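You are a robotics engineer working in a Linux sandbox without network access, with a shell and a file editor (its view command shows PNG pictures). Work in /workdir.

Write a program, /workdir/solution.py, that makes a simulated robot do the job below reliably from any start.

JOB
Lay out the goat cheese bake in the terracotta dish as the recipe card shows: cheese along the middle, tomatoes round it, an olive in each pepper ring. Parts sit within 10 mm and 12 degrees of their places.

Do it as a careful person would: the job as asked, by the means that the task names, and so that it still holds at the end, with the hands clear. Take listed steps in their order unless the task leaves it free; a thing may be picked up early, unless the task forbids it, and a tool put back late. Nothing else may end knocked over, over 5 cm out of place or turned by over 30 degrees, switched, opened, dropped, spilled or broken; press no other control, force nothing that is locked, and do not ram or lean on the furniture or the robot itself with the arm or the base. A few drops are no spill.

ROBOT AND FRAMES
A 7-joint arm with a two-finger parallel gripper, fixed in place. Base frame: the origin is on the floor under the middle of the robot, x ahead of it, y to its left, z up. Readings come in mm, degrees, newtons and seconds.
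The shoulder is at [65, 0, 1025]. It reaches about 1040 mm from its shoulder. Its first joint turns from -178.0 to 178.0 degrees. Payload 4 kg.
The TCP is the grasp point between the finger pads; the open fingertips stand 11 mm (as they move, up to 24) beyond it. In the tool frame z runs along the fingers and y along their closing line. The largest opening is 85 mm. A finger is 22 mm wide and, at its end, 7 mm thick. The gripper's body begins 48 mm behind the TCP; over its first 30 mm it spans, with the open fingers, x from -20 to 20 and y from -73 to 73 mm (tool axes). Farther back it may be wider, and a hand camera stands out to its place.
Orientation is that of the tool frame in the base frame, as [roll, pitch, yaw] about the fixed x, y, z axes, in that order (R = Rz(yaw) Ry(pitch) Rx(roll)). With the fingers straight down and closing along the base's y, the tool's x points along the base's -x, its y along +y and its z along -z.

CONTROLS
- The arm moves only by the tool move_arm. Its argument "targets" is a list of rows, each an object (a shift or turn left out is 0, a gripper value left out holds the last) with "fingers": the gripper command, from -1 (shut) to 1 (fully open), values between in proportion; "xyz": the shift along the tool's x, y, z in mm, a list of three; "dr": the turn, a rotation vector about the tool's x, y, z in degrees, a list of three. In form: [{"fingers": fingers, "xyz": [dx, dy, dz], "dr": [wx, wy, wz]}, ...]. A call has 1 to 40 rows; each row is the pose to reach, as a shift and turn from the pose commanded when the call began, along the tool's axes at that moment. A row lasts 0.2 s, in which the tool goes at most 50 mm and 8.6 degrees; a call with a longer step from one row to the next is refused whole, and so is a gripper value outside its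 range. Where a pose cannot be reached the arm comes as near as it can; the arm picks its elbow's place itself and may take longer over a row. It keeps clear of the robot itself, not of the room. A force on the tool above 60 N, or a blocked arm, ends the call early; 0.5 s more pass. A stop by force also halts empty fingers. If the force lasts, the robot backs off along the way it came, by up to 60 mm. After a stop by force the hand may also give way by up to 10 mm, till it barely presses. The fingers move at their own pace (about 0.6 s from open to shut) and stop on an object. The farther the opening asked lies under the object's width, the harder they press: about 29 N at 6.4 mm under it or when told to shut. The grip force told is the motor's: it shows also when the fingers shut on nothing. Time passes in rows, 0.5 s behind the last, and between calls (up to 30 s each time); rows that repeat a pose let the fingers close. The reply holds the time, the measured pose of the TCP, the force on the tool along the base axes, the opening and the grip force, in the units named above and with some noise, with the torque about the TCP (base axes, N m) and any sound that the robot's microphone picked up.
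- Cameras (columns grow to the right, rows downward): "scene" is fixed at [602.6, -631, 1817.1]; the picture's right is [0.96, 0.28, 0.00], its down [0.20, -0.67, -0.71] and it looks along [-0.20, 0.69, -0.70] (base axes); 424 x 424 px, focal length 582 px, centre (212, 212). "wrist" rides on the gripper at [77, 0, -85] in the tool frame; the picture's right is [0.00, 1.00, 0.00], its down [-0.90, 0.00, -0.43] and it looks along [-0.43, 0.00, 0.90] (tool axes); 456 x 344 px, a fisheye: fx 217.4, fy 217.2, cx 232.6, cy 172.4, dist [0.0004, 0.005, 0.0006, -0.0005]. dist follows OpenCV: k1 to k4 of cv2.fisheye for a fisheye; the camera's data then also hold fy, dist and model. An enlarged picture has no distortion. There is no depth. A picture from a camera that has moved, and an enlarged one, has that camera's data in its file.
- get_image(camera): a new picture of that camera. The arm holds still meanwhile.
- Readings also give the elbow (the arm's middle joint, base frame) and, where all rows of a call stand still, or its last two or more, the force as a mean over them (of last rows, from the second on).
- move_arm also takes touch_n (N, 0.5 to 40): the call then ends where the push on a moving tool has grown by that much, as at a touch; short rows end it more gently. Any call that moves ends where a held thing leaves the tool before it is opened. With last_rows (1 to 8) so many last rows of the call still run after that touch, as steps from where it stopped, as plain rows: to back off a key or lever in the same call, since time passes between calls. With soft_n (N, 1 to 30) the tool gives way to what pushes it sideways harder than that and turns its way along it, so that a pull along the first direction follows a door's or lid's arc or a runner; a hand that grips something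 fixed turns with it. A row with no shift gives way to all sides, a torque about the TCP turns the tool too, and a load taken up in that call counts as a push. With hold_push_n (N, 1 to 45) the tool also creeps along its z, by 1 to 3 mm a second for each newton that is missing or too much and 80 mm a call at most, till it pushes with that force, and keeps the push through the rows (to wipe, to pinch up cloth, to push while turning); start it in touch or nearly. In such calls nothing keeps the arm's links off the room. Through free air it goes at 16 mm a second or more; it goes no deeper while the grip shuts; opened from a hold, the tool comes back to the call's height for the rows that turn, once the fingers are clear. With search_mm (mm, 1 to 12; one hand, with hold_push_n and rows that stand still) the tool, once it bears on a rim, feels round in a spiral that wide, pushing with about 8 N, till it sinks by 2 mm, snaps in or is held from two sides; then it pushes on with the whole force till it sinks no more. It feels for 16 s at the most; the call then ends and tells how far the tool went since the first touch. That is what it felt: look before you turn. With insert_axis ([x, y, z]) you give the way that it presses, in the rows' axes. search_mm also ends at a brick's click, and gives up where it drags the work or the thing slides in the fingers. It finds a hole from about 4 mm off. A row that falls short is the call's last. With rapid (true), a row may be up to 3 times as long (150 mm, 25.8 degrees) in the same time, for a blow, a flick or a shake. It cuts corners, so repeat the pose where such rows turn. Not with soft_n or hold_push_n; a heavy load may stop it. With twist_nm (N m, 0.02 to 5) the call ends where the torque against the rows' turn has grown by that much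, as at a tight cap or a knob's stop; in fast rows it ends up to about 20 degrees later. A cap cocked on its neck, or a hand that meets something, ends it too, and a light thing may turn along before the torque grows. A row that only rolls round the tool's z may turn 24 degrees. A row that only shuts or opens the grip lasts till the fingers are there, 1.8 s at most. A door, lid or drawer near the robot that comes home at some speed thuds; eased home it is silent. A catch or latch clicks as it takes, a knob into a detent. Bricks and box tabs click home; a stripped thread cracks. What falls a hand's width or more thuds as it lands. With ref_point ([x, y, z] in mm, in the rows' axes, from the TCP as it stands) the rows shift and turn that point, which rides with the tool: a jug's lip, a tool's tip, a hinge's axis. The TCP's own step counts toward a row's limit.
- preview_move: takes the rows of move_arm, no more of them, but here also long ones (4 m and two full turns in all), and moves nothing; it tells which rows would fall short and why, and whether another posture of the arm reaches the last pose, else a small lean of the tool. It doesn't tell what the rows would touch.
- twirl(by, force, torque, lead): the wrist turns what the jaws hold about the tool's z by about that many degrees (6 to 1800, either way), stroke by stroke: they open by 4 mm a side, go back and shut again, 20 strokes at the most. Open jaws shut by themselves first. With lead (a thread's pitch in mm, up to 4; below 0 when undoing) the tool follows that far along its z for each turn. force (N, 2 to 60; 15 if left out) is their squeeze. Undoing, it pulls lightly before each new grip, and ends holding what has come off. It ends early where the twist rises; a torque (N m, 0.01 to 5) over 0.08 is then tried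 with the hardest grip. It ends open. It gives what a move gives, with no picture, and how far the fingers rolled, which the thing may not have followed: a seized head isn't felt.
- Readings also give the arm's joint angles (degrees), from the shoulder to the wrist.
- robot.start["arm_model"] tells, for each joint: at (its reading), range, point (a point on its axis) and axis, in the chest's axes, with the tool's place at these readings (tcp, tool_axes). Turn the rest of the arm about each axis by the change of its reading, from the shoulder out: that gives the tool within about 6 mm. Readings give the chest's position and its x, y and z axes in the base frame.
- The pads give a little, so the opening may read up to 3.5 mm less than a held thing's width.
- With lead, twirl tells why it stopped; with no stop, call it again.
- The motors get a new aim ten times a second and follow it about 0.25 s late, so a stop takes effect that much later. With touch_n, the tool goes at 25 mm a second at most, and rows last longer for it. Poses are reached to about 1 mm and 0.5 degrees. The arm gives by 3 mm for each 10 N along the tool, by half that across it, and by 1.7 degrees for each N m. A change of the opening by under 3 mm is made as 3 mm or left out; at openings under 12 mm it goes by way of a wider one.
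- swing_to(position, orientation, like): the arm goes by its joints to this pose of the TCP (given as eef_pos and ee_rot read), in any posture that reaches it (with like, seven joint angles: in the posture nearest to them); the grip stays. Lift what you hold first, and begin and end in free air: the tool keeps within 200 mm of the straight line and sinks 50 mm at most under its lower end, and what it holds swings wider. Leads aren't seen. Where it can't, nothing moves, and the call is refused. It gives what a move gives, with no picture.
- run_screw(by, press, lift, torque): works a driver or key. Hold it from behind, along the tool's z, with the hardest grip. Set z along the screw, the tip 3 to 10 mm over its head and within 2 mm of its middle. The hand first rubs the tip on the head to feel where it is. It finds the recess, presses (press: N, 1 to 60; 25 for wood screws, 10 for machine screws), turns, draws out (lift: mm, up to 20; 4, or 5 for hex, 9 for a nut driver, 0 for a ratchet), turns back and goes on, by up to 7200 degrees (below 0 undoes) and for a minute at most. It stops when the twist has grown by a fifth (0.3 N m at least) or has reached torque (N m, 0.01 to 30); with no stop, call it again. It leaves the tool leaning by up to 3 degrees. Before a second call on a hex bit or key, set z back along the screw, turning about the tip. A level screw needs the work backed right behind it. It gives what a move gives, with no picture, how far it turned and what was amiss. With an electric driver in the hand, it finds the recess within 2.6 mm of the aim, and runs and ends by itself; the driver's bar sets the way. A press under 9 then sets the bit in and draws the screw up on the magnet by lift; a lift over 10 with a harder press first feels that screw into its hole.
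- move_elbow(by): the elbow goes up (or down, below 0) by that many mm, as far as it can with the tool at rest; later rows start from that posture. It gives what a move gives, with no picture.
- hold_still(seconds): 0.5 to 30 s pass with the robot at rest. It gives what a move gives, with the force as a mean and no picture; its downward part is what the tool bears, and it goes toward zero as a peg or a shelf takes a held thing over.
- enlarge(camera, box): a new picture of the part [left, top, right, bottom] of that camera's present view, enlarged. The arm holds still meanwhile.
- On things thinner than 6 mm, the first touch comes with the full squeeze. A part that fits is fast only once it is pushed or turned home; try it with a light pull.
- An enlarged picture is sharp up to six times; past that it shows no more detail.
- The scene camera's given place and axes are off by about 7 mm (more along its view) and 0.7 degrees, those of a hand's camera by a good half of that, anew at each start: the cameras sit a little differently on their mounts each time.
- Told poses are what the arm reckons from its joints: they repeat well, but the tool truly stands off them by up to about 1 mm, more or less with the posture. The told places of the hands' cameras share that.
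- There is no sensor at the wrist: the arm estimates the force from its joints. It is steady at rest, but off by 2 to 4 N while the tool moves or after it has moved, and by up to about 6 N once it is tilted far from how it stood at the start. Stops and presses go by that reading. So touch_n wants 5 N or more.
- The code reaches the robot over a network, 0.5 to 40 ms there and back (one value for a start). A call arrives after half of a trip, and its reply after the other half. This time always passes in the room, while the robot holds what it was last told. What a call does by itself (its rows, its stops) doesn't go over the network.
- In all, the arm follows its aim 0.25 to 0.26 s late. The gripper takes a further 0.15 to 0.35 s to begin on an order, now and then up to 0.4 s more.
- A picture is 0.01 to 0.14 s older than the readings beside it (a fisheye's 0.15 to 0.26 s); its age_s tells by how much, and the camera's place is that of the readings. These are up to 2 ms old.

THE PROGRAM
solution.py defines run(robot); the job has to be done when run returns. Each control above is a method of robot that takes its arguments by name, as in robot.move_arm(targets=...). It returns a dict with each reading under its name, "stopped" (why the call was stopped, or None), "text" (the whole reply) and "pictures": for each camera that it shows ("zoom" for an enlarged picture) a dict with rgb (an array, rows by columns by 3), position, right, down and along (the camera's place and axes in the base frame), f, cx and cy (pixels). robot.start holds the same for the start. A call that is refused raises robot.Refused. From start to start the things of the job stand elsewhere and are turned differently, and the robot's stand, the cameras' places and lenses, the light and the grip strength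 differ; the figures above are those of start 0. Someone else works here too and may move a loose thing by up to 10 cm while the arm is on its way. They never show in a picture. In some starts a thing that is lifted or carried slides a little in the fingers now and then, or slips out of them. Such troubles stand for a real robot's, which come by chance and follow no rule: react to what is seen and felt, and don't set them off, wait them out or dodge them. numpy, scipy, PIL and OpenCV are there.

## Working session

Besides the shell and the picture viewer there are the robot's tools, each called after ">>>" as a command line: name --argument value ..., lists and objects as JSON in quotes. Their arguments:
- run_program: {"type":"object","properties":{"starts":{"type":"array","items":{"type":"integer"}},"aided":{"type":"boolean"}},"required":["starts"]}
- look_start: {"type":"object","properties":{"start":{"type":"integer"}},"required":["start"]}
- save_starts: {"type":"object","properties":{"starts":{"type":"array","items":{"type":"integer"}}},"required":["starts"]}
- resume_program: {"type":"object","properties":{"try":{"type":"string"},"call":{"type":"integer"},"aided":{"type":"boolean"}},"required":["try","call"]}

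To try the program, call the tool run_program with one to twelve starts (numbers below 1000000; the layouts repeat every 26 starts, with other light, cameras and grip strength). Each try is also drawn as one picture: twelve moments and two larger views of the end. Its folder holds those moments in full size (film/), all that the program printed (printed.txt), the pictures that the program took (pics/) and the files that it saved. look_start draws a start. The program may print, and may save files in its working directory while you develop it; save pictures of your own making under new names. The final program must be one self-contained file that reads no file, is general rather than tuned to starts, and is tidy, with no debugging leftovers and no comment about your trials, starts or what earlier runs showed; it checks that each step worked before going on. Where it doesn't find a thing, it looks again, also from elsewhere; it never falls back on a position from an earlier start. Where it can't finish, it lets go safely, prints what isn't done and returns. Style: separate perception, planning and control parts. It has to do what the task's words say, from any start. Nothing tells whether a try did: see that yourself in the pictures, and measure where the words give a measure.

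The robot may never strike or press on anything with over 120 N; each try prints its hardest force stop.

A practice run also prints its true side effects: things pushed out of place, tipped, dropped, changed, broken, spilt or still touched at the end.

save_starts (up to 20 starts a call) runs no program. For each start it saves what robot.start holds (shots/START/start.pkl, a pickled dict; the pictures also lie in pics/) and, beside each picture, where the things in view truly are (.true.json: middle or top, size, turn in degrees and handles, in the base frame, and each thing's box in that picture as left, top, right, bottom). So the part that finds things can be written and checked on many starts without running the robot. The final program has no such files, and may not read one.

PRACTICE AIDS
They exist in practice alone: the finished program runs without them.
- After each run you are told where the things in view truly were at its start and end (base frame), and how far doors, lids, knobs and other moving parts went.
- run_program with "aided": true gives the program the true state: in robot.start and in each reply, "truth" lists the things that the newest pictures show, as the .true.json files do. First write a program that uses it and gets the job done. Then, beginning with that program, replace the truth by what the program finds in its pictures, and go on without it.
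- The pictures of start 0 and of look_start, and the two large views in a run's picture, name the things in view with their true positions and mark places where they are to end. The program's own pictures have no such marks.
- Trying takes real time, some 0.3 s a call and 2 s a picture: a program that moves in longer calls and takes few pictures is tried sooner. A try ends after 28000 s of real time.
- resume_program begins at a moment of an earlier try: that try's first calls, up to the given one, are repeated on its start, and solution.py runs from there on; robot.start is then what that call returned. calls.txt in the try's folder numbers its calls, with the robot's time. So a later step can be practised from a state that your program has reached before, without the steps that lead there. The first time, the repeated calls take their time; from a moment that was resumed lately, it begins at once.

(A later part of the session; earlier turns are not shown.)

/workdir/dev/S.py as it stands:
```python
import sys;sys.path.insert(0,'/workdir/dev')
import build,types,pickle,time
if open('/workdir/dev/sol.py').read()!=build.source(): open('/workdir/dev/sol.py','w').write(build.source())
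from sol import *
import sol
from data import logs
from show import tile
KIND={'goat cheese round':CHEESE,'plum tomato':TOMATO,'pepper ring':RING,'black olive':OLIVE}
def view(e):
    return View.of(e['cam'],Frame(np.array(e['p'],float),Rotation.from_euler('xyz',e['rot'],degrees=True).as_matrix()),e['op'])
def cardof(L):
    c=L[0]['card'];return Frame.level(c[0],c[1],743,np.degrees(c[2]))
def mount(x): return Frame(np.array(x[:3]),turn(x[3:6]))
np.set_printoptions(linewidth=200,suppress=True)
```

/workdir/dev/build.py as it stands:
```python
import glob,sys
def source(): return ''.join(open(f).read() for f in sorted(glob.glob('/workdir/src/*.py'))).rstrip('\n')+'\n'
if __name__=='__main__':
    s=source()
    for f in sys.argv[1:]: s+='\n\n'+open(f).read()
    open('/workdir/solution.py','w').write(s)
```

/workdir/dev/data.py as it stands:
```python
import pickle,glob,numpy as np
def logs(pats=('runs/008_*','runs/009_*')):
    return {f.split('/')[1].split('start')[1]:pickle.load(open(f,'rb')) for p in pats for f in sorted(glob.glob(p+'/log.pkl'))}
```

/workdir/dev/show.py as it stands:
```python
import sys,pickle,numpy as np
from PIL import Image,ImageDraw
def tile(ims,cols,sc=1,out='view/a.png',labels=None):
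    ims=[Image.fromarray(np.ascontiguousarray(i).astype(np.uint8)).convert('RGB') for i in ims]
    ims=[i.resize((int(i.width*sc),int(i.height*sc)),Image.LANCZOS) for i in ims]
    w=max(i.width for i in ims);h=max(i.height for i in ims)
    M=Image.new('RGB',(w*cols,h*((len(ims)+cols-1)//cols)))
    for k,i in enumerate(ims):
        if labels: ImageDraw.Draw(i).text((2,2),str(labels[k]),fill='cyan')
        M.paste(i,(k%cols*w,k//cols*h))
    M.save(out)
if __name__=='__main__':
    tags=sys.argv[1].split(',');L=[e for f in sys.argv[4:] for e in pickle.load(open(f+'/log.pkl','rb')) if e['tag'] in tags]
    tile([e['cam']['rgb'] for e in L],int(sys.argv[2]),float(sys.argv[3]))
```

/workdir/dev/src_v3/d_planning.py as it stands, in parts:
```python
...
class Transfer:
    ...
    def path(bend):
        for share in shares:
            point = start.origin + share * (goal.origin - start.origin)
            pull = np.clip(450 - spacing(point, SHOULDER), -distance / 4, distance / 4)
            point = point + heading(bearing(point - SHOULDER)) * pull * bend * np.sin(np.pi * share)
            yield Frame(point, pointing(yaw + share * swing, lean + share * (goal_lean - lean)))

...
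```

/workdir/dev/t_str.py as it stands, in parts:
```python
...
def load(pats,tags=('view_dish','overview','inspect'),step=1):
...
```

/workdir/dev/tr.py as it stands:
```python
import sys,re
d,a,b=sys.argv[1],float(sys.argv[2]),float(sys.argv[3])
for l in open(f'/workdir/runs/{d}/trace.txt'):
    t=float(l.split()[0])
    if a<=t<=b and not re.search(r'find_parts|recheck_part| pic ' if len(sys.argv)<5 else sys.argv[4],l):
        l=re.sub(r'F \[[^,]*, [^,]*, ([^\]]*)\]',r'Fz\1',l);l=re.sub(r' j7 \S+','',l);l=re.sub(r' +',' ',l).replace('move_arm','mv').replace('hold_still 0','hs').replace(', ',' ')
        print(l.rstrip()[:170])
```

>>> run_program --starts '[35,39,40,41,42,43,44,45,46,47,48,49]' --aided true

```text
start 35: the program ran to its end; ended at 673 s after 446 calls; force stops 0; side effects: none; picture: runs/045_start35/film.png
truly, at the start (base frame, mm): terracotta dish middle [356.0, 266.0, 762.0], turned -118.0 degrees; plum tomato middle [94.0, 491.0, 760.0], turned 66.0 degrees; plum tomato middle [174.0, 451.0, 760.0], turned 73.0 degrees; plum tomato middle [131.0, 567.0, 760.0], turned 70.0 degrees; plum tomato middle [212.0, 527.0, 760.0], turned 57.0 degrees; plum tomato middle [170.0, 643.0, 760.0], turned 59.0 degrees; plum tomato middle [250.0, 603.0, 760.0], turned 72.0 degrees; goat cheese round middle [599.0, -139.0, 756.0], turned -54.0 degrees; pepper ring middle [549.0, 174.0, 745.0], turned -122.0 degrees; black olive middle [526.0, 103.0, 748.0], turned 0.0 degrees; goat cheese round middle [818.0, 78.0, 757.0], turned -122.0 degrees; pepper ring middle [600.0, 358.0, 745.0], turned -126.0 degrees; black olive middle [458.0, 105.0, 748.0], turned 80.0 degrees; goat cheese round middle [744.0, 188.0, 750.0],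 turned -81.0 degrees; pepper ring middle [753.0, -39.0, 753.0], turned 50.0 degrees; black olive middle [535.0, 41.0, 760.0], turned 60.0 degrees
truly, at the end (base frame, mm): terracotta dish middle [356.0, 266.0, 762.0], turned -118.0 degrees; plum tomato middle [368.0, 173.0, 768.0], turned 42.0 degrees; plum tomato middle [410.0, 238.0, 768.0], turned 62.0 degrees; plum tomato middle [301.0, 296.0, 768.0], turned 61.0 degrees; plum tomato middle [438.0, 307.0, 768.0], turned 77.0 degrees; plum tomato middle [344.0, 357.0, 768.0], turned 45.0 degrees; plum tomato middle [273.0, 226.0, 768.0], turned 78.0 degrees; goat cheese round middle [357.0, 267.0, 761.0], turned -52.0 degrees; pepper ring middle [356.0, 267.0, 776.0], turned -76.0 degrees; black olive middle [382.0, 320.0, 780.0], turned 60.0 degrees; goat cheese round middle [383.0, 316.0, 761.0], turned -105.0 degrees; pepper ring middle [328.0, 213.0, 776.0], turned -78.0 degrees; black olive middle [354.0, 268.0, 780.0], turned 60.0 degrees; goat cheese round middle [330.0, 213.0, 761.0], turned -64.0 degrees; pepper ring middle [384.0, 319.0, 776.0], turned 110.0 degrees; black olive middle [327.0, 215.0, 780.0], turned 57.0 degrees
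The bake is laid out.

start 39: the program ran to its end; ended at 1062 s after 645 calls; force stops 0; side effects: none; picture: runs/045_start39/film.png
truly, at the start (base frame, mm): terracotta dish middle [349.0, 433.0, 762.0], turned -51.0 degrees; plum tomato middle [25.0, 652.0, 760.0], turned 42.0 degrees; plum tomato middle [81.0, 582.0, 760.0], turned 48.0 degrees; plum tomato middle [91.0, 705.0, 760.0], turned 45.0 degrees; plum tomato middle [147.0, 635.0, 760.0], turned 32.0 degrees; plum tomato middle [157.0, 759.0, 760.0], turned 34.0 degrees; plum tomato middle [214.0, 689.0, 760.0], turned 48.0 degrees; goat cheese round middle [586.0, 35.0, 762.0], turned 162.0 degrees; pepper ring middle [673.0, -16.0, 745.0], turned -12.0 degrees; black olive middle [495.0, -12.0, 760.0], turned -138.0 degrees; goat cheese round middle [281.0, 181.0, 750.0], turned 108.0 degrees; pepper ring middle [500.0, 201.0, 757.0], turned 174.0 degrees; black olive middle [637.0, 289.0, 748.0], turned -168.0 degrees; goat cheese round middle [715.0, 84.0, 762.0], turned -1.0 degrees; pepper ring middle [556.0, 116.0, 757.0], turned -42.0 degrees; black olive middle [460.0, 42.0, 760.0], turned -13.0 degrees
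truly, at the end (base frame, mm): terracotta dish middle [349.0, 432.0, 762.0], turned -51.0 degrees; plum tomato middle [437.0, 410.0, 768.0], turned -67.0 degrees; plum tomato middle [260.0, 457.0, 768.0], turned -67.0 degrees; plum tomato middle [343.0, 524.0, 768.0], turned -34.0 degrees; plum tomato middle [355.0, 343.0, 768.0], turned -36.0 degrees; plum tomato middle [302.0, 394.0, 768.0], turned -50.0 degrees; plum tomato middle [397.0, 473.0, 768.0], turned -51.0 degrees; goat cheese round middle [383.0, 385.0, 761.0], turned -115.0 degrees; pepper ring middle [350.0, 432.0, 776.0], turned 68.0 degrees; black olive middle [355.0, 434.0, 780.0], turned -55.0 degrees; goat cheese round middle [315.0, 479.0, 761.0], turned 133.0 degrees; pepper ring middle [311.0, 479.0, 776.0], turned -125.0 degrees; black olive middle [391.0, 387.0, 780.0], turned -55.0 degrees; goat cheese round middle [349.0, 433.0, 761.0], turned 83.0 degrees; pepper ring middle [388.0, 386.0, 776.0], turned 28.0 degrees; black olive middle [313.0, 478.0, 780.0], turned 127.0 degrees
The bake is laid out.

start 40: the program ran to its end; ended at 985 s after 580 calls; force stops 0; side effects: none; picture: runs/045_start40/film.png
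truly, at the start (base frame, mm): terracotta dish middle [496.0, 82.0, 762.0], turned -89.0 degrees; plum tomato middle [363.0, 489.0, 760.0], turned 5.0 degrees; plum tomato middle [366.0, 399.0, 760.0], turned 12.0 degrees; plum tomato middle [447.0, 492.0, 760.0], turned 9.0 degrees; plum tomato middle [451.0, 402.0, 760.0], turned -4.0 degrees; plum tomato middle [532.0, 496.0, 760.0], turned -2.0 degrees; plum tomato middle [536.0, 406.0, 760.0], turned 11.0 degrees; goat cheese round middle [300.0, 38.0, 750.0], turned 136.0 degrees; pepper ring middle [294.0, -155.0, 751.0], turned 28.0 degrees; black olive middle [296.0, -316.0, 748.0], turned 26.0 degrees; goat cheese round middle [556.0, -382.0, 750.0], turned -95.0 degrees; pepper ring middle [440.0, -286.0, 757.0], turned 171.0 degrees; black olive middle [425.0, -172.0, 760.0], turned 133.0 degrees; goat cheese round middle [564.0, -188.0, 762.0], turned -132.0 degrees; pepper ring middle [481.0, -407.0, 745.0], turned 98.0 degrees; black olive middle [322.0, -363.0, 748.0], turned -175.0 degrees
truly, at the end (base frame, mm): terracotta dish middle [496.0, 82.0, 762.0], turned -89.0 degrees; plum tomato middle [441.0, 154.0, 768.0], turned -106.0 degrees; plum tomato middle [556.0, 82.0, 768.0], turned -90.0 degrees; plum tomato middle [548.0, 156.0, 768.0], turned -74.0 degrees; plum tomato middle [445.0, 5.0, 768.0], turned -73.0 degrees; plum tomato middle [433.0, 80.0, 768.0], turned -89.0 degrees; plum tomato middle [549.0, 6.0, 768.0], turned -107.0 degrees; goat cheese round middle [495.0, 81.0, 761.0], turned -178.0 degrees; pepper ring middle [497.0, 81.0, 776.0], turned 74.0 degrees; black olive middle [494.0, 81.0, 780.0], turned 91.0 degrees; goat cheese round middle [498.0, 140.0, 761.0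], turned -37.0 degrees; pepper ring middle [497.0, 21.0, 776.0], turned -145.0 degrees; black olive middle [494.0, 142.0, 780.0], turned -94.0 degrees; goat cheese round middle [498.0, 23.0, 761.0], turned -70.0 degrees; pepper ring middle [495.0, 141.0, 776.0], turned 158.0 degrees; black olive middle [496.0, 21.0, 780.0], turned 88.0 degrees
Trying again: the fingers did not get hold of the cheese round.
Trying again: stopped on the way: stopped in row 17: the held thing left the tool; the commanded pose is now the measured one.
The bake is laid out.

start 41: the program ran to its end; ended at 860 s after 508 calls; force stops 0; side effects: none; picture: runs/045_start41/film.png
truly, at the start (base frame, mm): terracotta dish middle [410.0, 368.0, 762.0], turned -40.0 degrees; plum tomato middle [94.0, 617.0, 760.0], turned 38.0 degrees; plum tomato middle [146.0, 544.0, 760.0], turned 45.0 degrees; plum tomato middle [164.0, 666.0, 760.0], turned 42.0 degrees; plum tomato middle [216.0, 592.0, 760.0], turned 29.0 degrees; plum tomato middle [233.0, 715.0, 760.0], turned 30.0 degrees; plum tomato middle [285.0, 642.0, 760.0], turned 44.0 degrees; goat cheese round middle [359.0, 145.0, 750.0], turned -34.0 degrees; pepper ring middle [655.0, 194.0, 757.0], turned 106.0 degrees; black olive middle [620.0, 150.0, 760.0], turned -101.0 degrees; goat cheese round middle [533.0, 94.0, 762.0], turned -153.0 degrees; pepper ring middle [263.0, 211.0, 745.0], turned 123.0 degrees; black olive middle [430.0, 90.0, 748.0], turned 116.0 degrees; goat cheese round middle [740.0, 184.0, 750.0], turned 14.0 degrees; pepper ring middle [666.0, -60.0, 757.0], turned -160.0 degrees; black olive middle [795.0, 2.0, 749.0], turned 47.0 degrees
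truly, at the end (base frame, mm): terracotta dish middle [410.0, 367.0, 762.0], turned -40.0 degrees; plum tomato middle [448.0, 416.0, 768.0], turned -40.0 degrees; plum tomato middle [500.0, 361.0, 768.0], turned -56.0 degrees; plum tomato middle [385.0, 457.0, 768.0], turned -23.0 degrees; plum tomato middle [433.0, 281.0, 768.0], turned -26.0 degrees; plum tomato middle [371.0, 321.0, 768.0], turned -39.0 degrees; plum tomato middle [320.0, 376.0, 768.0], turned -59.0 degrees; goat cheese round middle [411.0, 368.0, 761.0], turned -58.0 degrees; pepper ring middle [363.0, 408.0, 776.0], turned 141.0 degrees; black olive middle [362.0, 410.0, 780.0], turned -44.0 degrees; goat cheese round middle [452.0, 327.0, 761.0], turned -163.0 degrees; pepper ring middle [410.0, 369.0, 776.0], turned 127.0 degrees; black olive middle [407.0, 367.0, 780.0], turned 134.0 degrees; goat cheese round middle [361.0, 402.0, 761.0], turned 45.0 degrees; pepper ring middle [455.0, 331.0, 776.0], turned -111.0 degrees; black olive middle [454.0, 330.0, 780.0], turned 136.0 degrees
Trying again: the dish has moved.
Trying again: the tomato slipped out.
The bake is laid out.

start 42: the program ran to its end; ended at 755 s after 460 calls; force stops 0; side effects: none; picture: runs/045_start42/film.png
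truly, at the start (base frame, mm): terracotta dish middle [333.0, 388.0, 762.0], turned -44.0 degrees; plum tomato middle [19.0, 604.0, 760.0], turned 55.0 degrees; plum tomato middle [90.0, 548.0, 760.0], turned 61.0 degrees; plum tomato middle [72.0, 671.0, 760.0], turned 59.0 degrees; plum tomato middle [142.0, 615.0, 760.0], turned 45.0 degrees; plum tomato middle [124.0, 738.0, 760.0], turned 47.0 degrees; plum tomato middle [195.0, 682.0, 760.0], turned 61.0 degrees; goat cheese round middle [615.0, -31.0, 750.0], turned -28.0 degrees; pepper ring middle [585.0, 252.0, 757.0], turned 30.0 degrees; black olive middle [252.0, 184.0, 748.0], turned -87.0 degrees; goat cheese round middle [688.0, 224.0, 750.0], turned -57.0 degrees; pepper ring middle [549.0, -85.0, 745.0], turned 60.0 degrees; black olive middle [736.0, 132.0, 748.0], turned -155.0 degrees; goat cheese round middle [210.0, 295.0, 750.0], turned 38.0 degrees; pepper ring middle [558.0, 169.0, 757.0], turned 130.0 degrees; black olive middle [474.0, 22.0, 760.0], turned 124.0 degrees
truly, at the end (base frame, mm): terracotta dish middle [333.0, 387.0, 762.0], turned -44.0 degrees; plum tomato middle [376.0, 434.0, 768.0], turned -45.0 degrees; plum tomato middle [243.0, 402.0, 768.0], turned -60.0 degrees; plum tomato middle [316.0, 478.0, 768.0], turned -28.0 degrees; plum tomato middle [349.0, 298.0, 768.0], turned -30.0 degrees; plum tomato middle [289.0, 344.0, 768.0], turned -45.0 degrees; plum tomato middle [424.0, 377.0, 768.0], turned -61.0 degrees; goat cheese round middle [333.0, 388.0, 761.0], turned 63.0 degrees; pepper ring middle [290.0, 429.0, 776.0], turned 61.0 degrees; black olive middle [334.0, 388.0, 780.0], turned -45.0 degrees; goat cheese round middle [293.0, 427.0, 761.0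], turned -26.0 degrees; pepper ring middle [334.0, 388.0, 776.0], turned 120.0 degrees; black olive middle [378.0, 348.0, 780.0], turned -48.0 degrees; goat cheese round middle [378.0, 348.0, 761.0], turned 68.0 degrees; pepper ring middle [377.0, 346.0, 776.0], turned 161.0 degrees; black olive middle [291.0, 429.0, 780.0], turned -45.0 degrees
Trying again: the tomato has moved.
The bake is laid out.

start 43: the program ran to its end; ended at 702 s after 432 calls; force stops 0; side effects: none; picture: runs/045_start43/film.png
truly, at the start (base frame, mm): terracotta dish middle [309.0, 413.0, 762.0], turned -46.0 degrees; plum tomato middle [-16.0, 611.0, 760.0], turned 49.0 degrees; plum tomato middle [49.0, 548.0, 760.0], turned 55.0 degrees; plum tomato middle [44.0, 672.0, 760.0], turned 52.0 degrees; plum tomato middle [108.0, 609.0, 760.0], turned 39.0 degrees; plum tomato middle [103.0, 733.0, 760.0], turned 41.0 degrees; plum tomato middle [167.0, 670.0, 760.0], turned 55.0 degrees; goat cheese round middle [518.0, -55.0, 756.0], turned -35.0 degrees; pepper ring middle [317.0, 178.0, 745.0], turned 112.0 degrees; black olive middle [570.0, -21.0, 748.0], turned -36.0 degrees; goat cheese round middle [569.0, 149.0, 762.0], turned 139.0 degrees; pepper ring middle [416.0, 22.0, 745.0], turned 14.0 degrees; black olive middle [539.0, 75.0, 760.0], turned 161.0 degrees; goat cheese round middle [226.0, 253.0, 750.0], turned 7.0 degrees; pepper ring middle [672.0, 1.0, 745.0], turned -123.0 degrees; black olive middle [583.0, 335.0, 748.0], turned -1.0 degrees
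truly, at the end (base frame, mm): terracotta dish middle [309.0, 413.0, 762.0], turned -46.0 degrees; plum tomato middle [400.0, 396.0, 768.0], turned -62.0 degrees; plum tomato middle [354.0, 456.0, 768.0], turned -46.0 degrees; plum tomato middle [220.0, 429.0, 768.0], turned -61.0 degrees; plum tomato middle [267.0, 370.0, 768.0], turned -46.0 degrees; plum tomato middle [325.0, 324.0, 768.0], turned -30.0 degrees; plum tomato middle [297.0, 503.0, 768.0], turned -29.0 degrees; goat cheese round middle [311.0, 413.0, 761.0], turned 69.0 degrees; pepper ring middle [310.0, 413.0, 776.0], turned 126.0 degrees; black olive middle [312.0, 414.0, 780.0], turned 130.0 degrees; goat cheese round middle [349.0, 368.0, 761.0], turned -146.0 degrees; pepper ring middle [268.0, 455.0, 776.0], turned 58.0 degrees; black olive middle [267.0, 456.0, 780.0], turned -48.0 degrees; goat cheese round middle [270.0, 454.0, 761.0], turned 5.0 degrees; pepper ring middle [351.0, 369.0, 776.0], turned -49.0 degrees; black olive middle [352.0, 369.0, 780.0], turned 133.0 degrees
The bake is laid out.

start 44: the program ran to its end; ended at 3302 s after 1707 calls; force stops 0; side effects: none; picture: runs/045_start44/film.png
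truly, at the start (base frame, mm): terracotta dish middle [355.0, 357.0, 762.0], turned -44.0 degrees; plum tomato middle [19.0, 515.0, 760.0], turned 46.0 degrees; plum tomato middle [80.0, 449.0, 760.0], turned 52.0 degrees; plum tomato middle [81.0, 573.0, 760.0], turned 49.0 degrees; plum tomato middle [142.0, 506.0, 760.0], turned 36.0 degrees; plum tomato middle [144.0, 630.0, 760.0], turned 38.0 degrees; plum tomato middle [205.0, 564.0, 760.0], turned 52.0 degrees; goat cheese round middle [276.0, 197.0, 750.0], turned 134.0 degrees; pepper ring middle [741.0, 93.0, 754.0], turned -153.0 degrees; black olive middle [579.0, 339.0, 748.0], turned -24.0 degrees; goat cheese round middle [701.0, -8.0, 750.0], turned 57.0 degrees; pepper ring middle [653.0, -107.0, 745.0], turned 160.0 degrees; black olive middle [621.0, 129.0, 760.0], turned 21.0 degrees; goat cheese round middle [570.0, 264.0, 762.0], turned -45.0 degrees; pepper ring middle [519.0, -78.0, 745.0], turned 179.0 degrees; black olive middle [656.0, 284.0, 748.0], turned -69.0 degrees
truly, at the end (base frame, mm): terracotta dish middle [355.0, 357.0, 762.0], turned -45.0 degrees; plum tomato middle [339.0, 447.0, 768.0], turned -31.0 degrees; plum tomato middle [398.0, 402.0, 768.0], turned -45.0 degrees; plum tomato middle [371.0, 267.0, 768.0], turned -29.0 degrees; plum tomato middle [265.0, 372.0, 768.0], turned -61.0 degrees; plum tomato middle [446.0, 343.0, 768.0], turned -61.0 degrees; plum tomato middle [312.0, 313.0, 768.0], turned -44.0 degrees; goat cheese round middle [317.0, 400.0, 761.0], turned 149.0 degrees; pepper ring middle [740.0, 91.0, 753.0], turned -148.0 degrees; black olive middle [356.0, 357.0, 780.0], turned 132.0 degrees; goat cheese round middle [394.0, 310.0, 775.0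], turned 93.0 degrees; pepper ring middle [356.0, 357.0, 776.0], turned -140.0 degrees; black olive middle [312.0, 401.0, 780.0], turned 132.0 degrees; goat cheese round middle [356.0, 358.0, 761.0], turned 15.0 degrees; pepper ring middle [313.0, 400.0, 776.0], turned -134.0 degrees; black olive middle [398.0, 315.0, 806.0], turned -47.0 degrees
e fingers did not get hold of the cheese round.
Trying again: the fingers did not get hold of the cheese round.
Trying again: the fingers did not get hold of the cheese round.
Trying again: something is in the way of the pepper ring.
Trying again: something is in the way of the pepper ring.
Trying again: no room or reach to move the pepper ring.
Trying again: no room or reach to move the pepper ring.
Trying again: no room or reach to move the pepper ring.
Trying again: the pepper ring at (60, 0) in the dish is not there.
Trying again: no room or reach to move the pepper ring.
Trying again: no room or reach to move the pepper ring.
Trying again: something is in the way of the pepper ring.
Trying again: no room or reach to move the pepper ring.
Trying again: the pepper ring at (60, 0) in the dish is not there.
Trying again: no pepper ring lies where one was seen.
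Trying again: no room or reach to move the pepper ring.
Trying again: no room or reach to move the pepper ring.
Trying again: no room or reach to move the pepper ring.
Trying again: the pepper ring at (60, 0) in the dish is not there.
Trying again: no room or reach to move the pepper ring.
Trying again: no room or reach to move the pepper ring.
Trying again: no room or reach to move the pepper ring.
Trying again: no room or reach to move the pepper ring.
Trying again: something is in the way of the olive.
Trying again: the olive slipped out.
Trying again: something is in the way of the olive.
Trying again: something is in the way of the olive.
Trying again: the olive at (60, 0) in the dish is not there.
Trying again: the olive at (60, 0) in the dish is not there.
Trying again: the olive could not be made out.
Trying again: the olive could not be made out.
Trying again: the olive could not be made out.
Trying again: the olive could not be made out.
Trying again: the olive at (60, 0) in the dish is not there.
Trying again: the olive could not be made out.
Trying again: no room or reach to move the olive.
Trying again: the olive at (60, 0) in the dish is not there.
Trying again: no room or reach to move the olive.
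Trying again: the olive at (60, 0) in the dish is not there.
Trying again: no room or reach to move the olive.
Trying again: the olive at (60, 0) in the dish is not there.
Trying again: no room or reach to move the olive.
Trying again: the olive at (60, 0) in the dish is not there.
Not done: cheese round at (60, 0) in the dish; pepper ring at (60, 0) in the dish; olive at (60, 0) in the dish

start 45: the program ran to its end; ended at 692 s after 441 calls; force stops 0; side effects: none; picture: runs/045_start45/film.png
truly, at the start (base frame, mm): terracotta dish middle [362.0, 333.0, 762.0], turned 21.0 degrees; plum tomato middle [81.0, 548.0, 760.0], turned 68.0 degrees; plum tomato middle [162.0, 509.0, 760.0], turned 74.0 degrees; plum tomato middle [117.0, 624.0, 760.0], turned 71.0 degrees; plum tomato middle [199.0, 586.0, 760.0], turned 58.0 degrees; plum tomato middle [154.0, 701.0, 760.0], turned 60.0 degrees; plum tomato middle [235.0, 663.0, 760.0], turned 74.0 degrees; goat cheese round middle [678.0, 106.0, 762.0], turned -123.0 degrees; pepper ring middle [788.0, 213.0, 745.0], turned -111.0 degrees; black olive middle [431.0, 117.0, 748.0], turned -63.0 degrees; goat cheese round middle [670.0, -88.0, 757.0], turned -100.0 degrees; pepper ring middle [609.0, 285.0, 745.0], turned -54.0 degrees; black olive middle [528.0, -26.0, 748.0], turned -67.0 degrees; goat cheese round middle [834.0, 48.0, 750.0], turned -88.0 degrees; pepper ring middle [588.0, 188.0, 755.0], turned -166.0 degrees; black olive middle [735.0, 262.0, 748.0], turned 27.0 degrees
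truly, at the end (base frame, mm): terracotta dish middle [362.0, 333.0, 762.0], turned 21.0 degrees; plum tomato middle [451.0, 311.0, 768.0], turned 38.0 degrees; plum tomato middle [341.0, 389.0, 768.0], turned 21.0 degrees; plum tomato middle [274.0, 355.0, 768.0], turned 37.0 degrees; plum tomato middle [385.0, 272.0, 768.0], turned 21.0 degrees; plum tomato middle [313.0, 253.0, 768.0], turned 4.0 degrees; plum tomato middle [414.0, 410.0, 768.0], turned 5.0 degrees; goat cheese round middle [416.0, 356.0, 761.0], turned -87.0 degrees; pepper ring middle [308.0, 309.0, 776.0], turned -75.0 degrees; black olive middle [308.0, 309.0, 780.0], turned 20.0 degrees; goat cheese round middle [361.0, 330.0, 761.0], turned -21.0 degrees; pepper ring middle [362.0, 333.0, 776.0], turned -31.0 degrees; black olive middle [416.0, 352.0, 780.0], turned 18.0 degrees; goat cheese round middle [310.0, 304.0, 761.0], turned -8.0 degrees; pepper ring middle [417.0, 353.0, 776.0], turned -77.0 degrees; black olive middle [365.0, 333.0, 780.0], turned 20.0 degrees
The bake is laid out.

start 46: the program ran to its end; ended at 806 s after 502 calls; force stops 0; side effects: none; picture: runs/045_start46/film.png
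truly, at the start (base frame, mm): terracotta dish middle [447.0, 507.0, 762.0], turned -49.0 degrees; plum tomato middle [81.0, 641.0, 760.0], turned 51.0 degrees; plum tomato middle [147.0, 580.0, 760.0], turned 57.0 degrees; plum tomato middle [138.0, 704.0, 760.0], turned 54.0 degrees; plum tomato middle [204.0, 643.0, 760.0], turned 41.0 degrees; plum tomato middle [195.0, 767.0, 760.0], turned 43.0 degrees; plum tomato middle [262.0, 706.0, 760.0], turned 57.0 degrees; goat cheese round middle [349.0, 351.0, 750.0], turned -164.0 degrees; pepper ring middle [515.0, 170.0, 753.0], turned -105.0 degrees; black olive middle [666.0, 76.0, 748.0], turned -149.0 degrees; goat cheese round middle [696.0, 196.0, 762.0], turned -23.0 degrees; pepper ring middle [565.0, 87.0, 745.0], turned 101.0 degrees; black olive middle [704.0, 419.0, 748.0], turned -18.0 degrees; goat cheese round middle [431.0, 262.0, 750.0], turned 164.0 degrees; pepper ring middle [583.0, 227.0, 757.0], turned -31.0 degrees; black olive middle [669.0, 269.0, 760.0], turned -159.0 degrees
truly, at the end (base frame, mm): terracotta dish middle [447.0, 507.0, 762.0], turned -49.0 degrees; plum tomato middle [493.0, 548.0, 768.0], turned -49.0 degrees; plum tomato middle [537.0, 484.0, 768.0], turned -67.0 degrees; plum tomato middle [437.0, 599.0, 768.0], turned -31.0 degrees; plum tomato middle [400.0, 466.0, 768.0], turned -50.0 degrees; plum tomato middle [455.0, 418.0, 768.0], turned -35.0 degrees; plum tomato middle [359.0, 529.0, 768.0], turned -65.0 degrees; goat cheese round middle [409.0, 552.0, 761.0], turned -152.0 degrees; pepper ring middle [407.0, 553.0, 776.0], turned -67.0 degrees; black olive middle [447.0, 510.0, 779.0], turned -44.0 degrees; goat cheese round middle [446.0, 510.0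, 761.0], turned 47.0 degrees; pepper ring middle [448.0, 508.0, 776.0], turned 125.0 degrees; black olive middle [485.0, 462.0, 780.0], turned 129.0 degrees; goat cheese round middle [482.0, 462.0, 761.0], turned -179.0 degrees; pepper ring middle [486.0, 463.0, 776.0], turned 10.0 degrees; black olive middle [406.0, 554.0, 780.0], turned -53.0 degrees
Trying again: the fingers did not get hold of the cheese round.
Trying again: the cheese round slipped out.
The bake is laid out.

start 47: the program ran to its end; ended at 1005 s after 640 calls; force stops 0; side effects: none; picture: runs/045_start47/film.png
truly, at the start (base frame, mm): terracotta dish middle [271.0, 444.0, 762.0], turned 47.0 degrees; plum tomato middle [14.0, 635.0, 760.0], turned 52.0 degrees; plum tomato middle [82.0, 577.0, 760.0], turned 59.0 degrees; plum tomato middle [69.0, 700.0, 760.0], turned 56.0 degrees; plum tomato middle [138.0, 641.0, 760.0], turned 43.0 degrees; plum tomato middle [125.0, 764.0, 760.0], turned 45.0 degrees; plum tomato middle [193.0, 706.0, 760.0], turned 58.0 degrees; goat cheese round middle [261.0, 189.0, 750.0], turned -101.0 degrees; pepper ring middle [529.0, 267.0, 757.0], turned 33.0 degrees; black olive middle [509.0, 119.0, 760.0], turned -16.0 degrees; goat cheese round middle [348.0, 136.0, 762.0], turned 58.0 degrees; pepper ring middle [651.0, 16.0, 745.0], turned 108.0 degrees; black olive middle [571.0, 239.0, 760.0], turned 138.0 degrees; goat cheese round middle [411.0, 183.0, 762.0], turned 71.0 degrees; pepper ring middle [560.0, 366.0, 745.0], turned 123.0 degrees; black olive middle [522.0, 49.0, 760.0], turned -13.0 degrees
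truly, at the end (base frame, mm): terracotta dish middle [271.0, 444.0, 762.0], turned 47.0 degrees; plum tomato middle [228.0, 483.0, 768.0], turned 47.0 degrees; plum tomato middle [182.0, 425.0, 768.0], turned 63.0 degrees; plum tomato middle [283.0, 535.0, 768.0], turned 31.0 degrees; plum tomato middle [317.0, 400.0, 768.0], turned 46.0 degrees; plum tomato middle [259.0, 355.0, 768.0], turned 28.0 degrees; plum tomato middle [362.0, 460.0, 768.0], turned 63.0 degrees; goat cheese round middle [230.0, 399.0, 761.0], turned -22.0 degrees; pepper ring middle [313.0, 487.0, 776.0], turned 78.0 degrees; black olive middle [233.0, 398.0, 780.0], turned 42.0 degrees; goat cheese round middle [272.0, 444.0, 761.0], turned 90.0 degrees; pepper ring middle [272.0, 443.0, 776.0], turned 169.0 degrees; black olive middle [273.0, 440.0, 780.0], turned -137.0 degrees; goat cheese round middle [312.0, 488.0, 761.0], turned 103.0 degrees; pepper ring middle [231.0, 399.0, 776.0], turned -150.0 degrees; black olive middle [315.0, 485.0, 780.0], turned 43.0 degrees
The bake is laid out.

start 48: the program ran to its end; ended at 1420 s after 808 calls; force stops 0; side effects: none; picture: runs/045_start48/film.png
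truly, at the start (base frame, mm): terracotta dish middle [342.0, 258.0, 762.0], turned 133.0 degrees; plum tomato middle [107.0, 548.0, 760.0], turned 43.0 degrees; plum tomato middle [165.0, 479.0, 760.0], turned 50.0 degrees; plum tomato middle [172.0, 603.0, 760.0], turned 47.0 degrees; plum tomato middle [230.0, 534.0, 760.0], turned 34.0 degrees; plum tomato middle [237.0, 658.0, 760.0], turned 35.0 degrees; plum tomato middle [295.0, 589.0, 760.0], turned 49.0 degrees; goat cheese round middle [587.0, 125.0, 762.0], turned 114.0 degrees; pepper ring middle [622.0, -146.0, 745.0], turned -134.0 degrees; black olive middle [532.0, -26.0, 760.0], turned -74.0 degrees; goat cheese round middle [713.0, -71.0, 750.0], turned 27.0 degrees; pepper ring middle [667.0, 302.0, 745.0], turned -62.0 degrees; black olive middle [529.0, -109.0, 748.0], turned -4.0 degrees; goat cheese round middle [603.0, 6.0, 762.0], turned 95.0 degrees; pepper ring middle [537.0, 321.0, 745.0], turned -133.0 degrees; black olive middle [750.0, 106.0, 760.0], turned 15.0 degrees
truly, at the end (base frame, mm): terracotta dish middle [342.0, 258.0, 762.0], turned 133.0 degrees; plum tomato middle [297.0, 217.0, 768.0], turned -47.0 degrees; plum tomato middle [355.0, 168.0, 768.0], turned -30.0 degrees; plum tomato middle [387.0, 302.0, 768.0], turned -47.0 degrees; plum tomato middle [331.0, 350.0, 768.0], turned -33.0 degrees; plum tomato middle [252.0, 277.0, 768.0], turned -64.0 degrees; plum tomato middle [432.0, 241.0, 768.0], turned -64.0 degrees; goat cheese round middle [384.0, 219.0, 761.0], turned 99.0 degrees; pepper ring middle [383.0, 214.0, 776.0], turned -45.0 degrees; black olive middle [302.0, 302.0, 780.0], turned 130.0 degrees; goat cheese round middle [304.0, 302.0, 761.0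], turned 130.0 degrees; pepper ring middle [302.0, 303.0, 776.0], turned 87.0 degrees; black olive middle [384.0, 216.0, 780.0], turned -49.0 degrees; goat cheese round middle [343.0, 258.0, 761.0], turned 94.0 degrees; pepper ring middle [342.0, 258.0, 776.0], turned -120.0 degrees; black olive middle [343.0, 259.0, 780.0], turned -49.0 degrees
Trying again: the dish has moved.
Trying again: the dish has moved.
Trying again: the dish has moved.
Trying again: the dish has moved.
Trying again: the dish has moved.
Trying again: the tomato at (0, 61) in the dish is not there.
Trying again: the dish has moved.
Trying again: the dish has moved.
Trying again: the dish has moved.
Trying again: the dish has moved.
Trying again: the tomato at (0, 61) in the dish is not there.
Trying again: no tomato lies where one was seen.
The bake is laid out.

start 49: the program ran to its end; ended at 693 s after 432 calls; force stops 0; side effects: none; picture: runs/045_start49/film.png
truly, at the start (base frame, mm): terracotta dish middle [352.0, 397.0, 762.0], turned 61.0 degrees; plum tomato middle [-3.0, 612.0, 760.0], turned 50.0 degrees; plum tomato middle [63.0, 551.0, 760.0], turned 57.0 degrees; plum tomato middle [55.0, 675.0, 760.0], turned 54.0 degrees; plum tomato middle [121.0, 614.0, 760.0], turned 41.0 degrees; plum tomato middle [112.0, 737.0, 760.0], turned 43.0 degrees; plum tomato middle [179.0, 676.0, 760.0], turned 56.0 degrees; goat cheese round middle [371.0, 91.0, 756.0], turned 142.0 degrees; pepper ring middle [671.0, 135.0, 757.0], turned 35.0 degrees; black olive middle [290.0, 136.0, 748.0], turned -100.0 degrees; goat cheese round middle [564.0, 170.0, 762.0], turned -88.0 degrees; pepper ring middle [754.0, 227.0, 745.0], turned 8.0 degrees; black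 olive middle [417.0, 134.0, 760.0], turned -40.0 degrees; goat cheese round middle [659.0, 257.0, 750.0], turned 80.0 degrees; pepper ring middle [599.0, 37.0, 757.0], turned -144.0 degrees; black olive middle [424.0, 34.0, 748.0], turned -6.0 degrees
truly, at the end (base frame, mm): terracotta dish middle [352.0, 397.0, 762.0], turned 61.0 degrees; plum tomato middle [363.0, 307.0, 768.0], turned 46.0 degrees; plum tomato middle [340.0, 489.0, 768.0], turned 46.0 degrees; plum tomato middle [269.0, 358.0, 768.0], turned 78.0 degrees; plum tomato middle [434.0, 438.0, 768.0], turned 76.0 degrees; plum tomato middle [405.0, 368.0, 768.0], turned 63.0 degrees; plum tomato middle [298.0, 428.0, 768.0], turned 61.0 degrees; goat cheese round middle [352.0, 398.0, 761.0], turned 160.0 degrees; pepper ring middle [381.0, 451.0, 776.0], turned 96.0 degrees; black olive middle [380.0, 450.0, 780.0], turned -123.0 degrees; goat cheese round middle [383.0, 448.0, 761.0], turned -42.0 degrees; pepper ring middle [324.0, 345.0, 776.0], turned 39.0 degrees; black olive middle [324.0, 347.0, 780.0], turned 57.0 degrees; goat cheese round middle [324.0, 347.0, 761.0], turned 95.0 degrees; pepper ring middle [353.0, 399.0, 776.0], turned -82.0 degrees; black olive middle [352.0, 401.0, 780.0], turned 60.0 degrees
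The bake is laid out.
```

```bash
cd /workdir; grep -H 'END worst' runs/045_*/trace.txt | sed 's/runs.045_//; s/.trace.txt:[ 0-9.]*END worst//' | cut -c1-125; grep -E 'FILL|TROUBLE|plan_|RESULT|measure_part cheese' runs/045_start44/trace.txt | head -32 | tail -24| cut -c1-150
```

```text
start35 4.1 5.0 : c2/0 c1/0 c3/0 t4/1 t2/1 t2/1 t4/4 t2/2 t1/0 p0/0 p1/0 p0/0 o2/5 o3/2 o2/2
start39 6.3 4.0 : c4/0 c1/0 c4/0 t3/0 t4/0 t3/0 t3/0 t1/2 t1/1 p1/0 p1/0 p1/0 o2/2 o6/4 o5/4
start40 3.7 5.0 : c4/0 c1/0 c1/0 t2/2 t3/2 t1/1 t3/0 t2/0 t2/0 p1/0 p1/0 p1/0 o1/5 o2/0 o1/3
start41 4.9 6.0 : c5/0 c1/0 c4/0 t4/0 t3/0 t3/0 t1/2 t1/2 t1/1 p3/0 p2/0 p3/0 o5/4 o3/6 o3/4r54
start42 5.3 4.0 : c4/0 c1/0 c3/0 t3/0 t5/0 t3/1 t1/0 t2/2 t2/1 p0/0 p1/0 p1/0 o1/1 o1/1 o3/4
start43 3.5 4.0 : c3/0 c2/0 c3/0 t3/0 t3/0 t1/0 t2/2 t1/0 t2/0 p1/0 p1/0 p1/0 o0/2 o3/4 o2/1
start44 59.3 87.0 : c4/0 c1/0 c15/87r87 t2/2 t3/0 t2/0 t2/0 t2/0 t1/1 p1/0 p1/0 p59/0 o2/3 o1/3 o26/2
start45 8.5 3.0 : c9/0 c3/0 c3/0 t1/0 t3/0 t1/0 t6/0 t2/0 t4/0 p3/0 p0/0 p2/0 o3/1 o3/1 o3/3
start46 4.4 5.0 : c1/0 c3/0 c4/0 t3/2 t3/2 t1/0 t1/0 t2/2 t1/1 p1/0 p1/0 p1/0 o2/4 o3/5r125 o1/2
start47 4.7 5.0 : c1/0 c1/0 c0/0 t1/0 t2/0 t3/0 t1/2 t5/0 t3/1 p1/0 p1/0 p1/0 o4/5 o4/4 o4/4
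start48 5.0 3.0 : c3/0 c1/0 c5/0 t4/2 t3/0 t2/0 t2/0 t1/0 t1/0 p1/0 p0/0 p0/0 o1/3 o1/2 o2/2
start49 4.2 4.0 : c3/0 c1/0 c2/0 t3/1 t4/2 t2/0 t2/2 t2/1 t1/2 p1/0 p2/0 p2/0 o3/4 o4/1 o1/4
 107.6 TROUBLE stopped on the way: stopped in row 6: the held thing left the tool; the commanded pose is now the measured one
 113.1 ==== FILL cheese round at (0, 0) in the dish after call 68
 118.3 TROUBLE no cheese round lies where one was seen
 154.4 ==== FILL cheese round at (0, 0) in the dish after call 86
 158.9 measure_part cheese [570.  264.2 762. ] yaw 0 tilt 0 sc 0.83 | err [0.  0.2 0. ] dyaw 0 truetilt 0
 158.9 plan_transfer w 48.0 open 64.0 cost 0.0/0.1 pick tilt 0 tw 2 put tilt 0 tw 40 room 28.3 6.9 nb 2
 187.7 measure_part cheese [355.6 358.4 761.3] yaw 0 tilt 0 sc 0.71 | err [-0.4  0.4  0.3] dyaw 0 truetilt 0
 187.7 RESULT cheese round at (0, 0) in the dish [0.9 0. ]
 187.7 ==== FILL cheese round at (60, 0) in the dish after call 111
 218.8 TROUBLE no cheese round was found
 222.9 ==== FILL cheese round at (60, 0) in the dish after call 129
 261.8 measure_part cheese [687.2   9.7 762. ] yaw -0 tilt 0 sc 0.56 | err [ 0.2  0.7 -1. ] dyaw 0 truetilt 87
 261.8 plan_transfer w 48.0 open 64.0 cost 0.0/0.2 pick tilt 0 tw -1 put tilt 0 tw -43 room 34.2 6.8 nb 3
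 275.7 TROUBLE the fingers did not get hold of the cheese round
 313.0 ==== FILL cheese round at (60, 0) in the dish after call 173
 345.2 TROUBLE no cheese round was found
 349.4 ==== FILL cheese round at (60, 0) in the dish after call 191
 390.2 measure_part cheese [685.2  11.9 750. ] yaw 0 tilt 0 sc 0.55 | err [ -1.8   2.9 -13. ] dyaw 0 truetilt 87
 390.2 plan_transfer w 48.0 open 64.0 cost 0.0/0.3 pick tilt 0 tw -46 put tilt 0 tw -43 room 14.6 6.9 nb 2
 423.4 measure_part cheese [393.7 313.8 761.3] yaw 0 tilt 0 sc 0.37 | err [ -7.3  -1.2 -13.7] dyaw 0 truetilt 87
 423.4 measure_part cheese [407.8 313.8 790.2] yaw 0 tilt 0 sc 0.48 | err [ 6.8 -1.2 15.2] dyaw 0 truetilt 87
 423.4 RESULT cheese round at (60, 0) in the dish [30.6  0. ]
 423.4 ==== FILL cheese round at (60, 0) in the dish after call 231
 429.0 measure_part cheese [401.7 313.6 761.3] yaw 0 tilt 0 sc 0.57 | err [  0.7  -1.4 -13.7] dyaw 0 truetilt 87
```

```bash
cd /workdir; python3 dev/tr.py 045_start44 92 114 | cut -c1-150; python3 - <<'E'
import sys;sys.path.insert(0,'dev')
from S import *
L=pickle.load(open(f'/workdir/runs/045_start44/log.pkl','rb'))
ix=[i for i,e in enumerate(L) if e['tag']=='inspect' and 129<e['n']<160]
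ix2=[i for i,e in enumerate(L) if e['tag']=='overview' and 111<e['n']<129]
print(ix,ix2)
tile([cv2.resize(L[i]['cam']['rgb'],None,fx=.8,fy=.8) for i in ix[-3:]+ix2[1:4]],3,1,'view/a.png')
E
```

```text
 92.9 #53 mv 3 [701.2 -8.4 821.5] Fz0.2 op 64.0/64.0 g 0.0
 96.2 #55 mv 14 T [701.3 -8.6 766.2] Fz-0.8 op 64.0/64.0 g 0.0
 98.0 #56 mv 3 [701.3 -8.6 766.4] Fz-0.5 op 47.6/45.0 g 4.7 HELD [-0.3 0.5 16.4] yaw 57 tilt 0
 99.0 #57 hs [701.3 -8.6 766.4] Fz-0.3 op 47.6/45.0 g 5.5 HELD [-0.3 0.5 16.4] yaw 57 tilt 0
 100.5 #58 mv 5 [701.1 -8.2 773.9] Fz-2.1 op 47.6/45.0 g 5.4 HELD [ 0.9 0.9 15.9] yaw 57 tilt 0
 102.0 #59 mv 5 [701.9 -8.9 829.9] Fz-2.7 op 47.6/45.0 g 4.0 HELD [ 0.1 1.2 15.9] yaw 57 tilt 0
 103.6 #60 mv 20 [629.9 67.6 830.1] Fz1.3 op 45.2/45.0 g 0.0 stopped in row 6: the held thing left the tool; the commande
 105.1 #61 mv 3 [630.0 67.7 830.2] Fz-0.4 op 51.2/50.7 g 0.0
 106.1 #62 hs [630.0 67.7 830.2] Fz-0.5 op 51.2/50.7 g 0.0
 107.6 #63 mv 5 [629.5 68.0 870.3] Fz-2.6 op 51.2/50.7 g 0.1
 107.6 TROUBLE stopped on the way: stopped in row 6: the held thing left the tool; the commanded pose is now the measured one
 111.3 #64 mv 16 [312.5 304.9 947.0] Fz0.1 op 85.2/85.0 g 0.1
 111.3 measure_dish [355.7 357.8] -44.4 | err [0.7 0.8] -0.4 sup 0.87
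 113.1 #67 mv 6 [390.4 241.9 947.4] Fz-0.2 op 85.2/85.0 g 0.0
 113.1 ==== FILL cheese round at (0 0) in the dish after call 68
[60, 61, 62] [42, 43, 44, 45]
```

View /workdir/view/a.png

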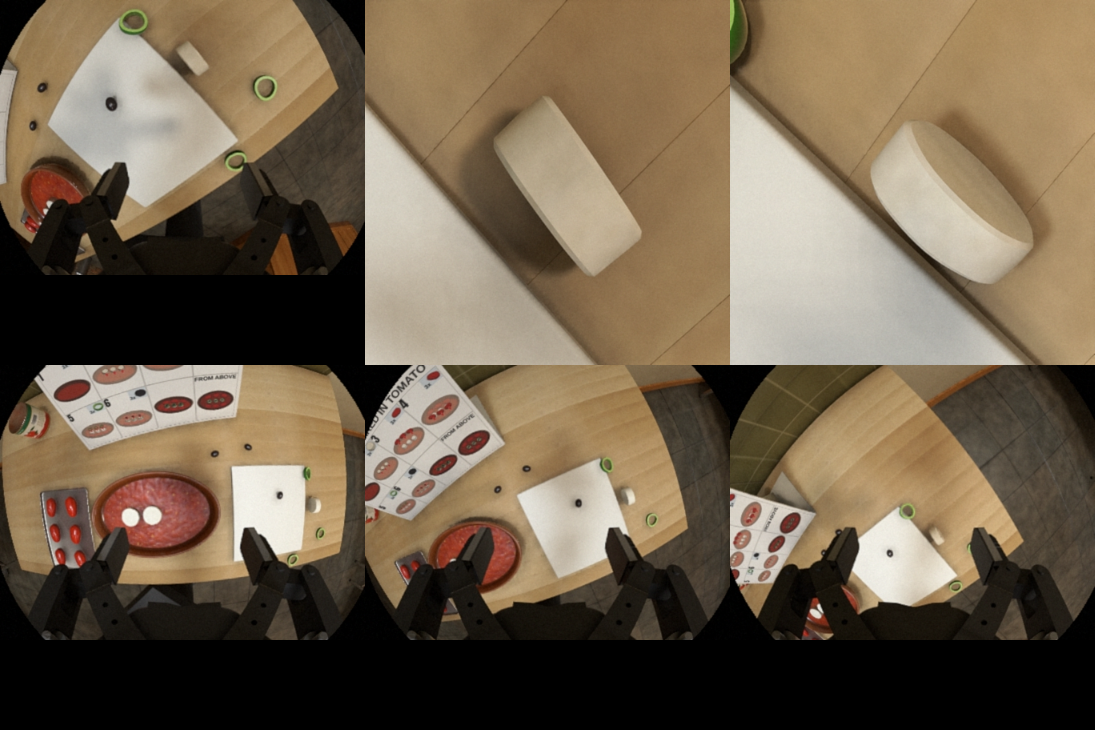

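```bash
cd /workdir; grep -B1 'TROUBLE the dish has moved' -h runs/045_start48/trace.txt | head -3 | cut -c1-140;  grep -E 'measure_dish|TROUBLE' runs/045_start48/trace.txt | grep -B2 -A1 'dish has moved' | head -12 | cut -c1-120; echo; grep -E 'FILL|RESULT|plan_|_part cheese \[3[01]' runs/045_start45/trace.txt | cut -c1-135 | grep -E 'cheese \[3[01]' | awk 'NR%2==1' | head -20; for s in 40 46; do echo == $s; t=$(grep 'did not get hold' runs/045_start$s/trace.txt | head -1 | awk '{print $1}'); python3 dev/tr.py 045_start$s $(python3 -c "print($t-18)") $t | cut -c1-140 | grep -v 'mv [0-9]* \['; done
```

```text
 366.6   #203 move_arm 5  [172.0, 603.7, 816.1] F [-1.6, -1.2, 0.2] op 41.4/41.2 g 0.0 j7 78,53,-2,-34  
 366.6 TROUBLE the dish has moved
--
 324.8 measure_dish [343.4 258.2] -46.8 | err [1.4 0.2] 0.2 sup 0.90
 351.9 measure_dish [346.3 255.6] -47.9 | err [ 4.3 -2.4] -0.9 sup 0.29
 366.6 TROUBLE the dish has moved
 371.7 measure_dish [343.4 258.3] -46.7 | err [1.4 0.3] 0.3 sup 0.89
 400.5 measure_dish [346.4 255.6] -47.9 | err [ 4.4 -2.4] -0.9 sup 0.29
 415.1 TROUBLE the dish has moved
 443.8 measure_dish [343.4 258.2] -46.8 | err [1.4 0.2] 0.2 sup 0.90
 468.9 measure_dish [345.  255.9] -46.6 | err [ 3.  -2.1] 0.4 sup 0.29
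 483.9 TROUBLE the dish has moved
 488.3 measure_dish [343.4 258.5] -46.7 | err [1.4 0.5] 0.3 sup 0.90
 518.1 measure_dish [345.7 255.8] -47.5 | err [ 3.7 -2.2] -0.5 sup 0.30
 532.7 TROUBLE the dish has moved

 121.2 recheck_part cheese [307.7 310.6 761.3] yaw -129 tilt 0 sc 0.54 | err [1.7 0.6 0.3] dyaw 0 truetilt 0
 159.6 recheck_part cheese [308.  309.3 761.1] yaw -0 tilt 0 sc 0.61 | err [ 2.  -0.7  0.1] dyaw 0 truetilt 0
 232.4 recheck_part cheese [308.7 307.9 761.1] yaw -0 tilt 0 sc 0.50 | err [-0.3  2.9  0.1] dyaw 0 truetilt 0
 268.3 recheck_part cheese [310.6 305.2 761.5] yaw 0 tilt 0 sc 0.63 | err [1.6 0.2 0.5] dyaw 0 truetilt 0
 364.5 recheck_part cheese [310.5 304.7 761.7] yaw 0 tilt 0 sc 0.58 | err [ 1.5 -1.3  0.7] dyaw 0 truetilt 0
 464.6 recheck_part cheese [310.7 305.3 761.7] yaw 0 tilt 0 sc 0.65 | err [ 1.7 -0.7  0.7] dyaw 0 truetilt 0
 532.4 recheck_part cheese [309.6 303.9 761.5] yaw 0 tilt 0 sc 0.51 | err [ 0.6 -2.1  0.5] dyaw 0 truetilt 0
 608.7 recheck_part cheese [309.4 304.8 761.2] yaw 0 tilt 0 sc 0.52 | err [-0.6  0.8  0.2] dyaw 0 truetilt 0
 686.0 recheck_part cheese [308.8 304.8 760.9] yaw 0 tilt 0 sc 0.47 | err [-1.2  0.8 -0.1] dyaw 0 truetilt 0
== 40
 59.6 measure_part cheese [ 554.3 -381.8 750. ] yaw 0 tilt 0 sc 0.86 | err [-1.7 0.2 0. ] dyaw 0 truetilt 0
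 59.6 plan_transfer w 48.0 open 64.0 cost 0.0/0.1 pick tilt 0 tw -37 put tilt 0 tw -2 room 11.9 21.5 nb 3
 63.7 #30 move_elbow 0 [554.6 -382.4 828.3] Fz1.9 op 64.5/64.0 g 0.0
 68.1 #33 mv 13 T [553.6 -382.4 766.8] Fz2.8 op 64.0/64.0 g 0.1
 70.7 #35 hs [553.6 -382.4 766.9] Fz2.8 op 45.2/45.0 g 0.1
 73.1 #37 hs [553.6 -382.4 766.9] Fz2.8 op 51.2/50.7 g 0.0
 74.6 TROUBLE the fingers did not get hold of the cheese round
== 46
 56.6 measure_part cheese [431.4 259.6 750. ] yaw 0 tilt 0 sc 0.91 | err [ 0.4 -2.4 0. ] dyaw 0 truetilt 0
 56.6 plan_transfer w 48.0 open 64.0 cost 0.0/0.0 pick tilt 0 tw -20 put tilt 0 tw -3 room 14.0 21.5 nb 2
 63.3 #33 mv 13 T [431.4 260.0 766.7] Fz-1.3 op 64.0/64.0 g 0.1
 65.9 #35 hs [431.4 260.1 766.7] Fz-1.3 op 45.2/45.0 g 0.1
 68.5 #37 hs [431.4 260.1 766.7] Fz-1.3 op 51.1/50.7 g 0.2
 70.0 TROUBLE the fingers did not get hold of the cheese round
```

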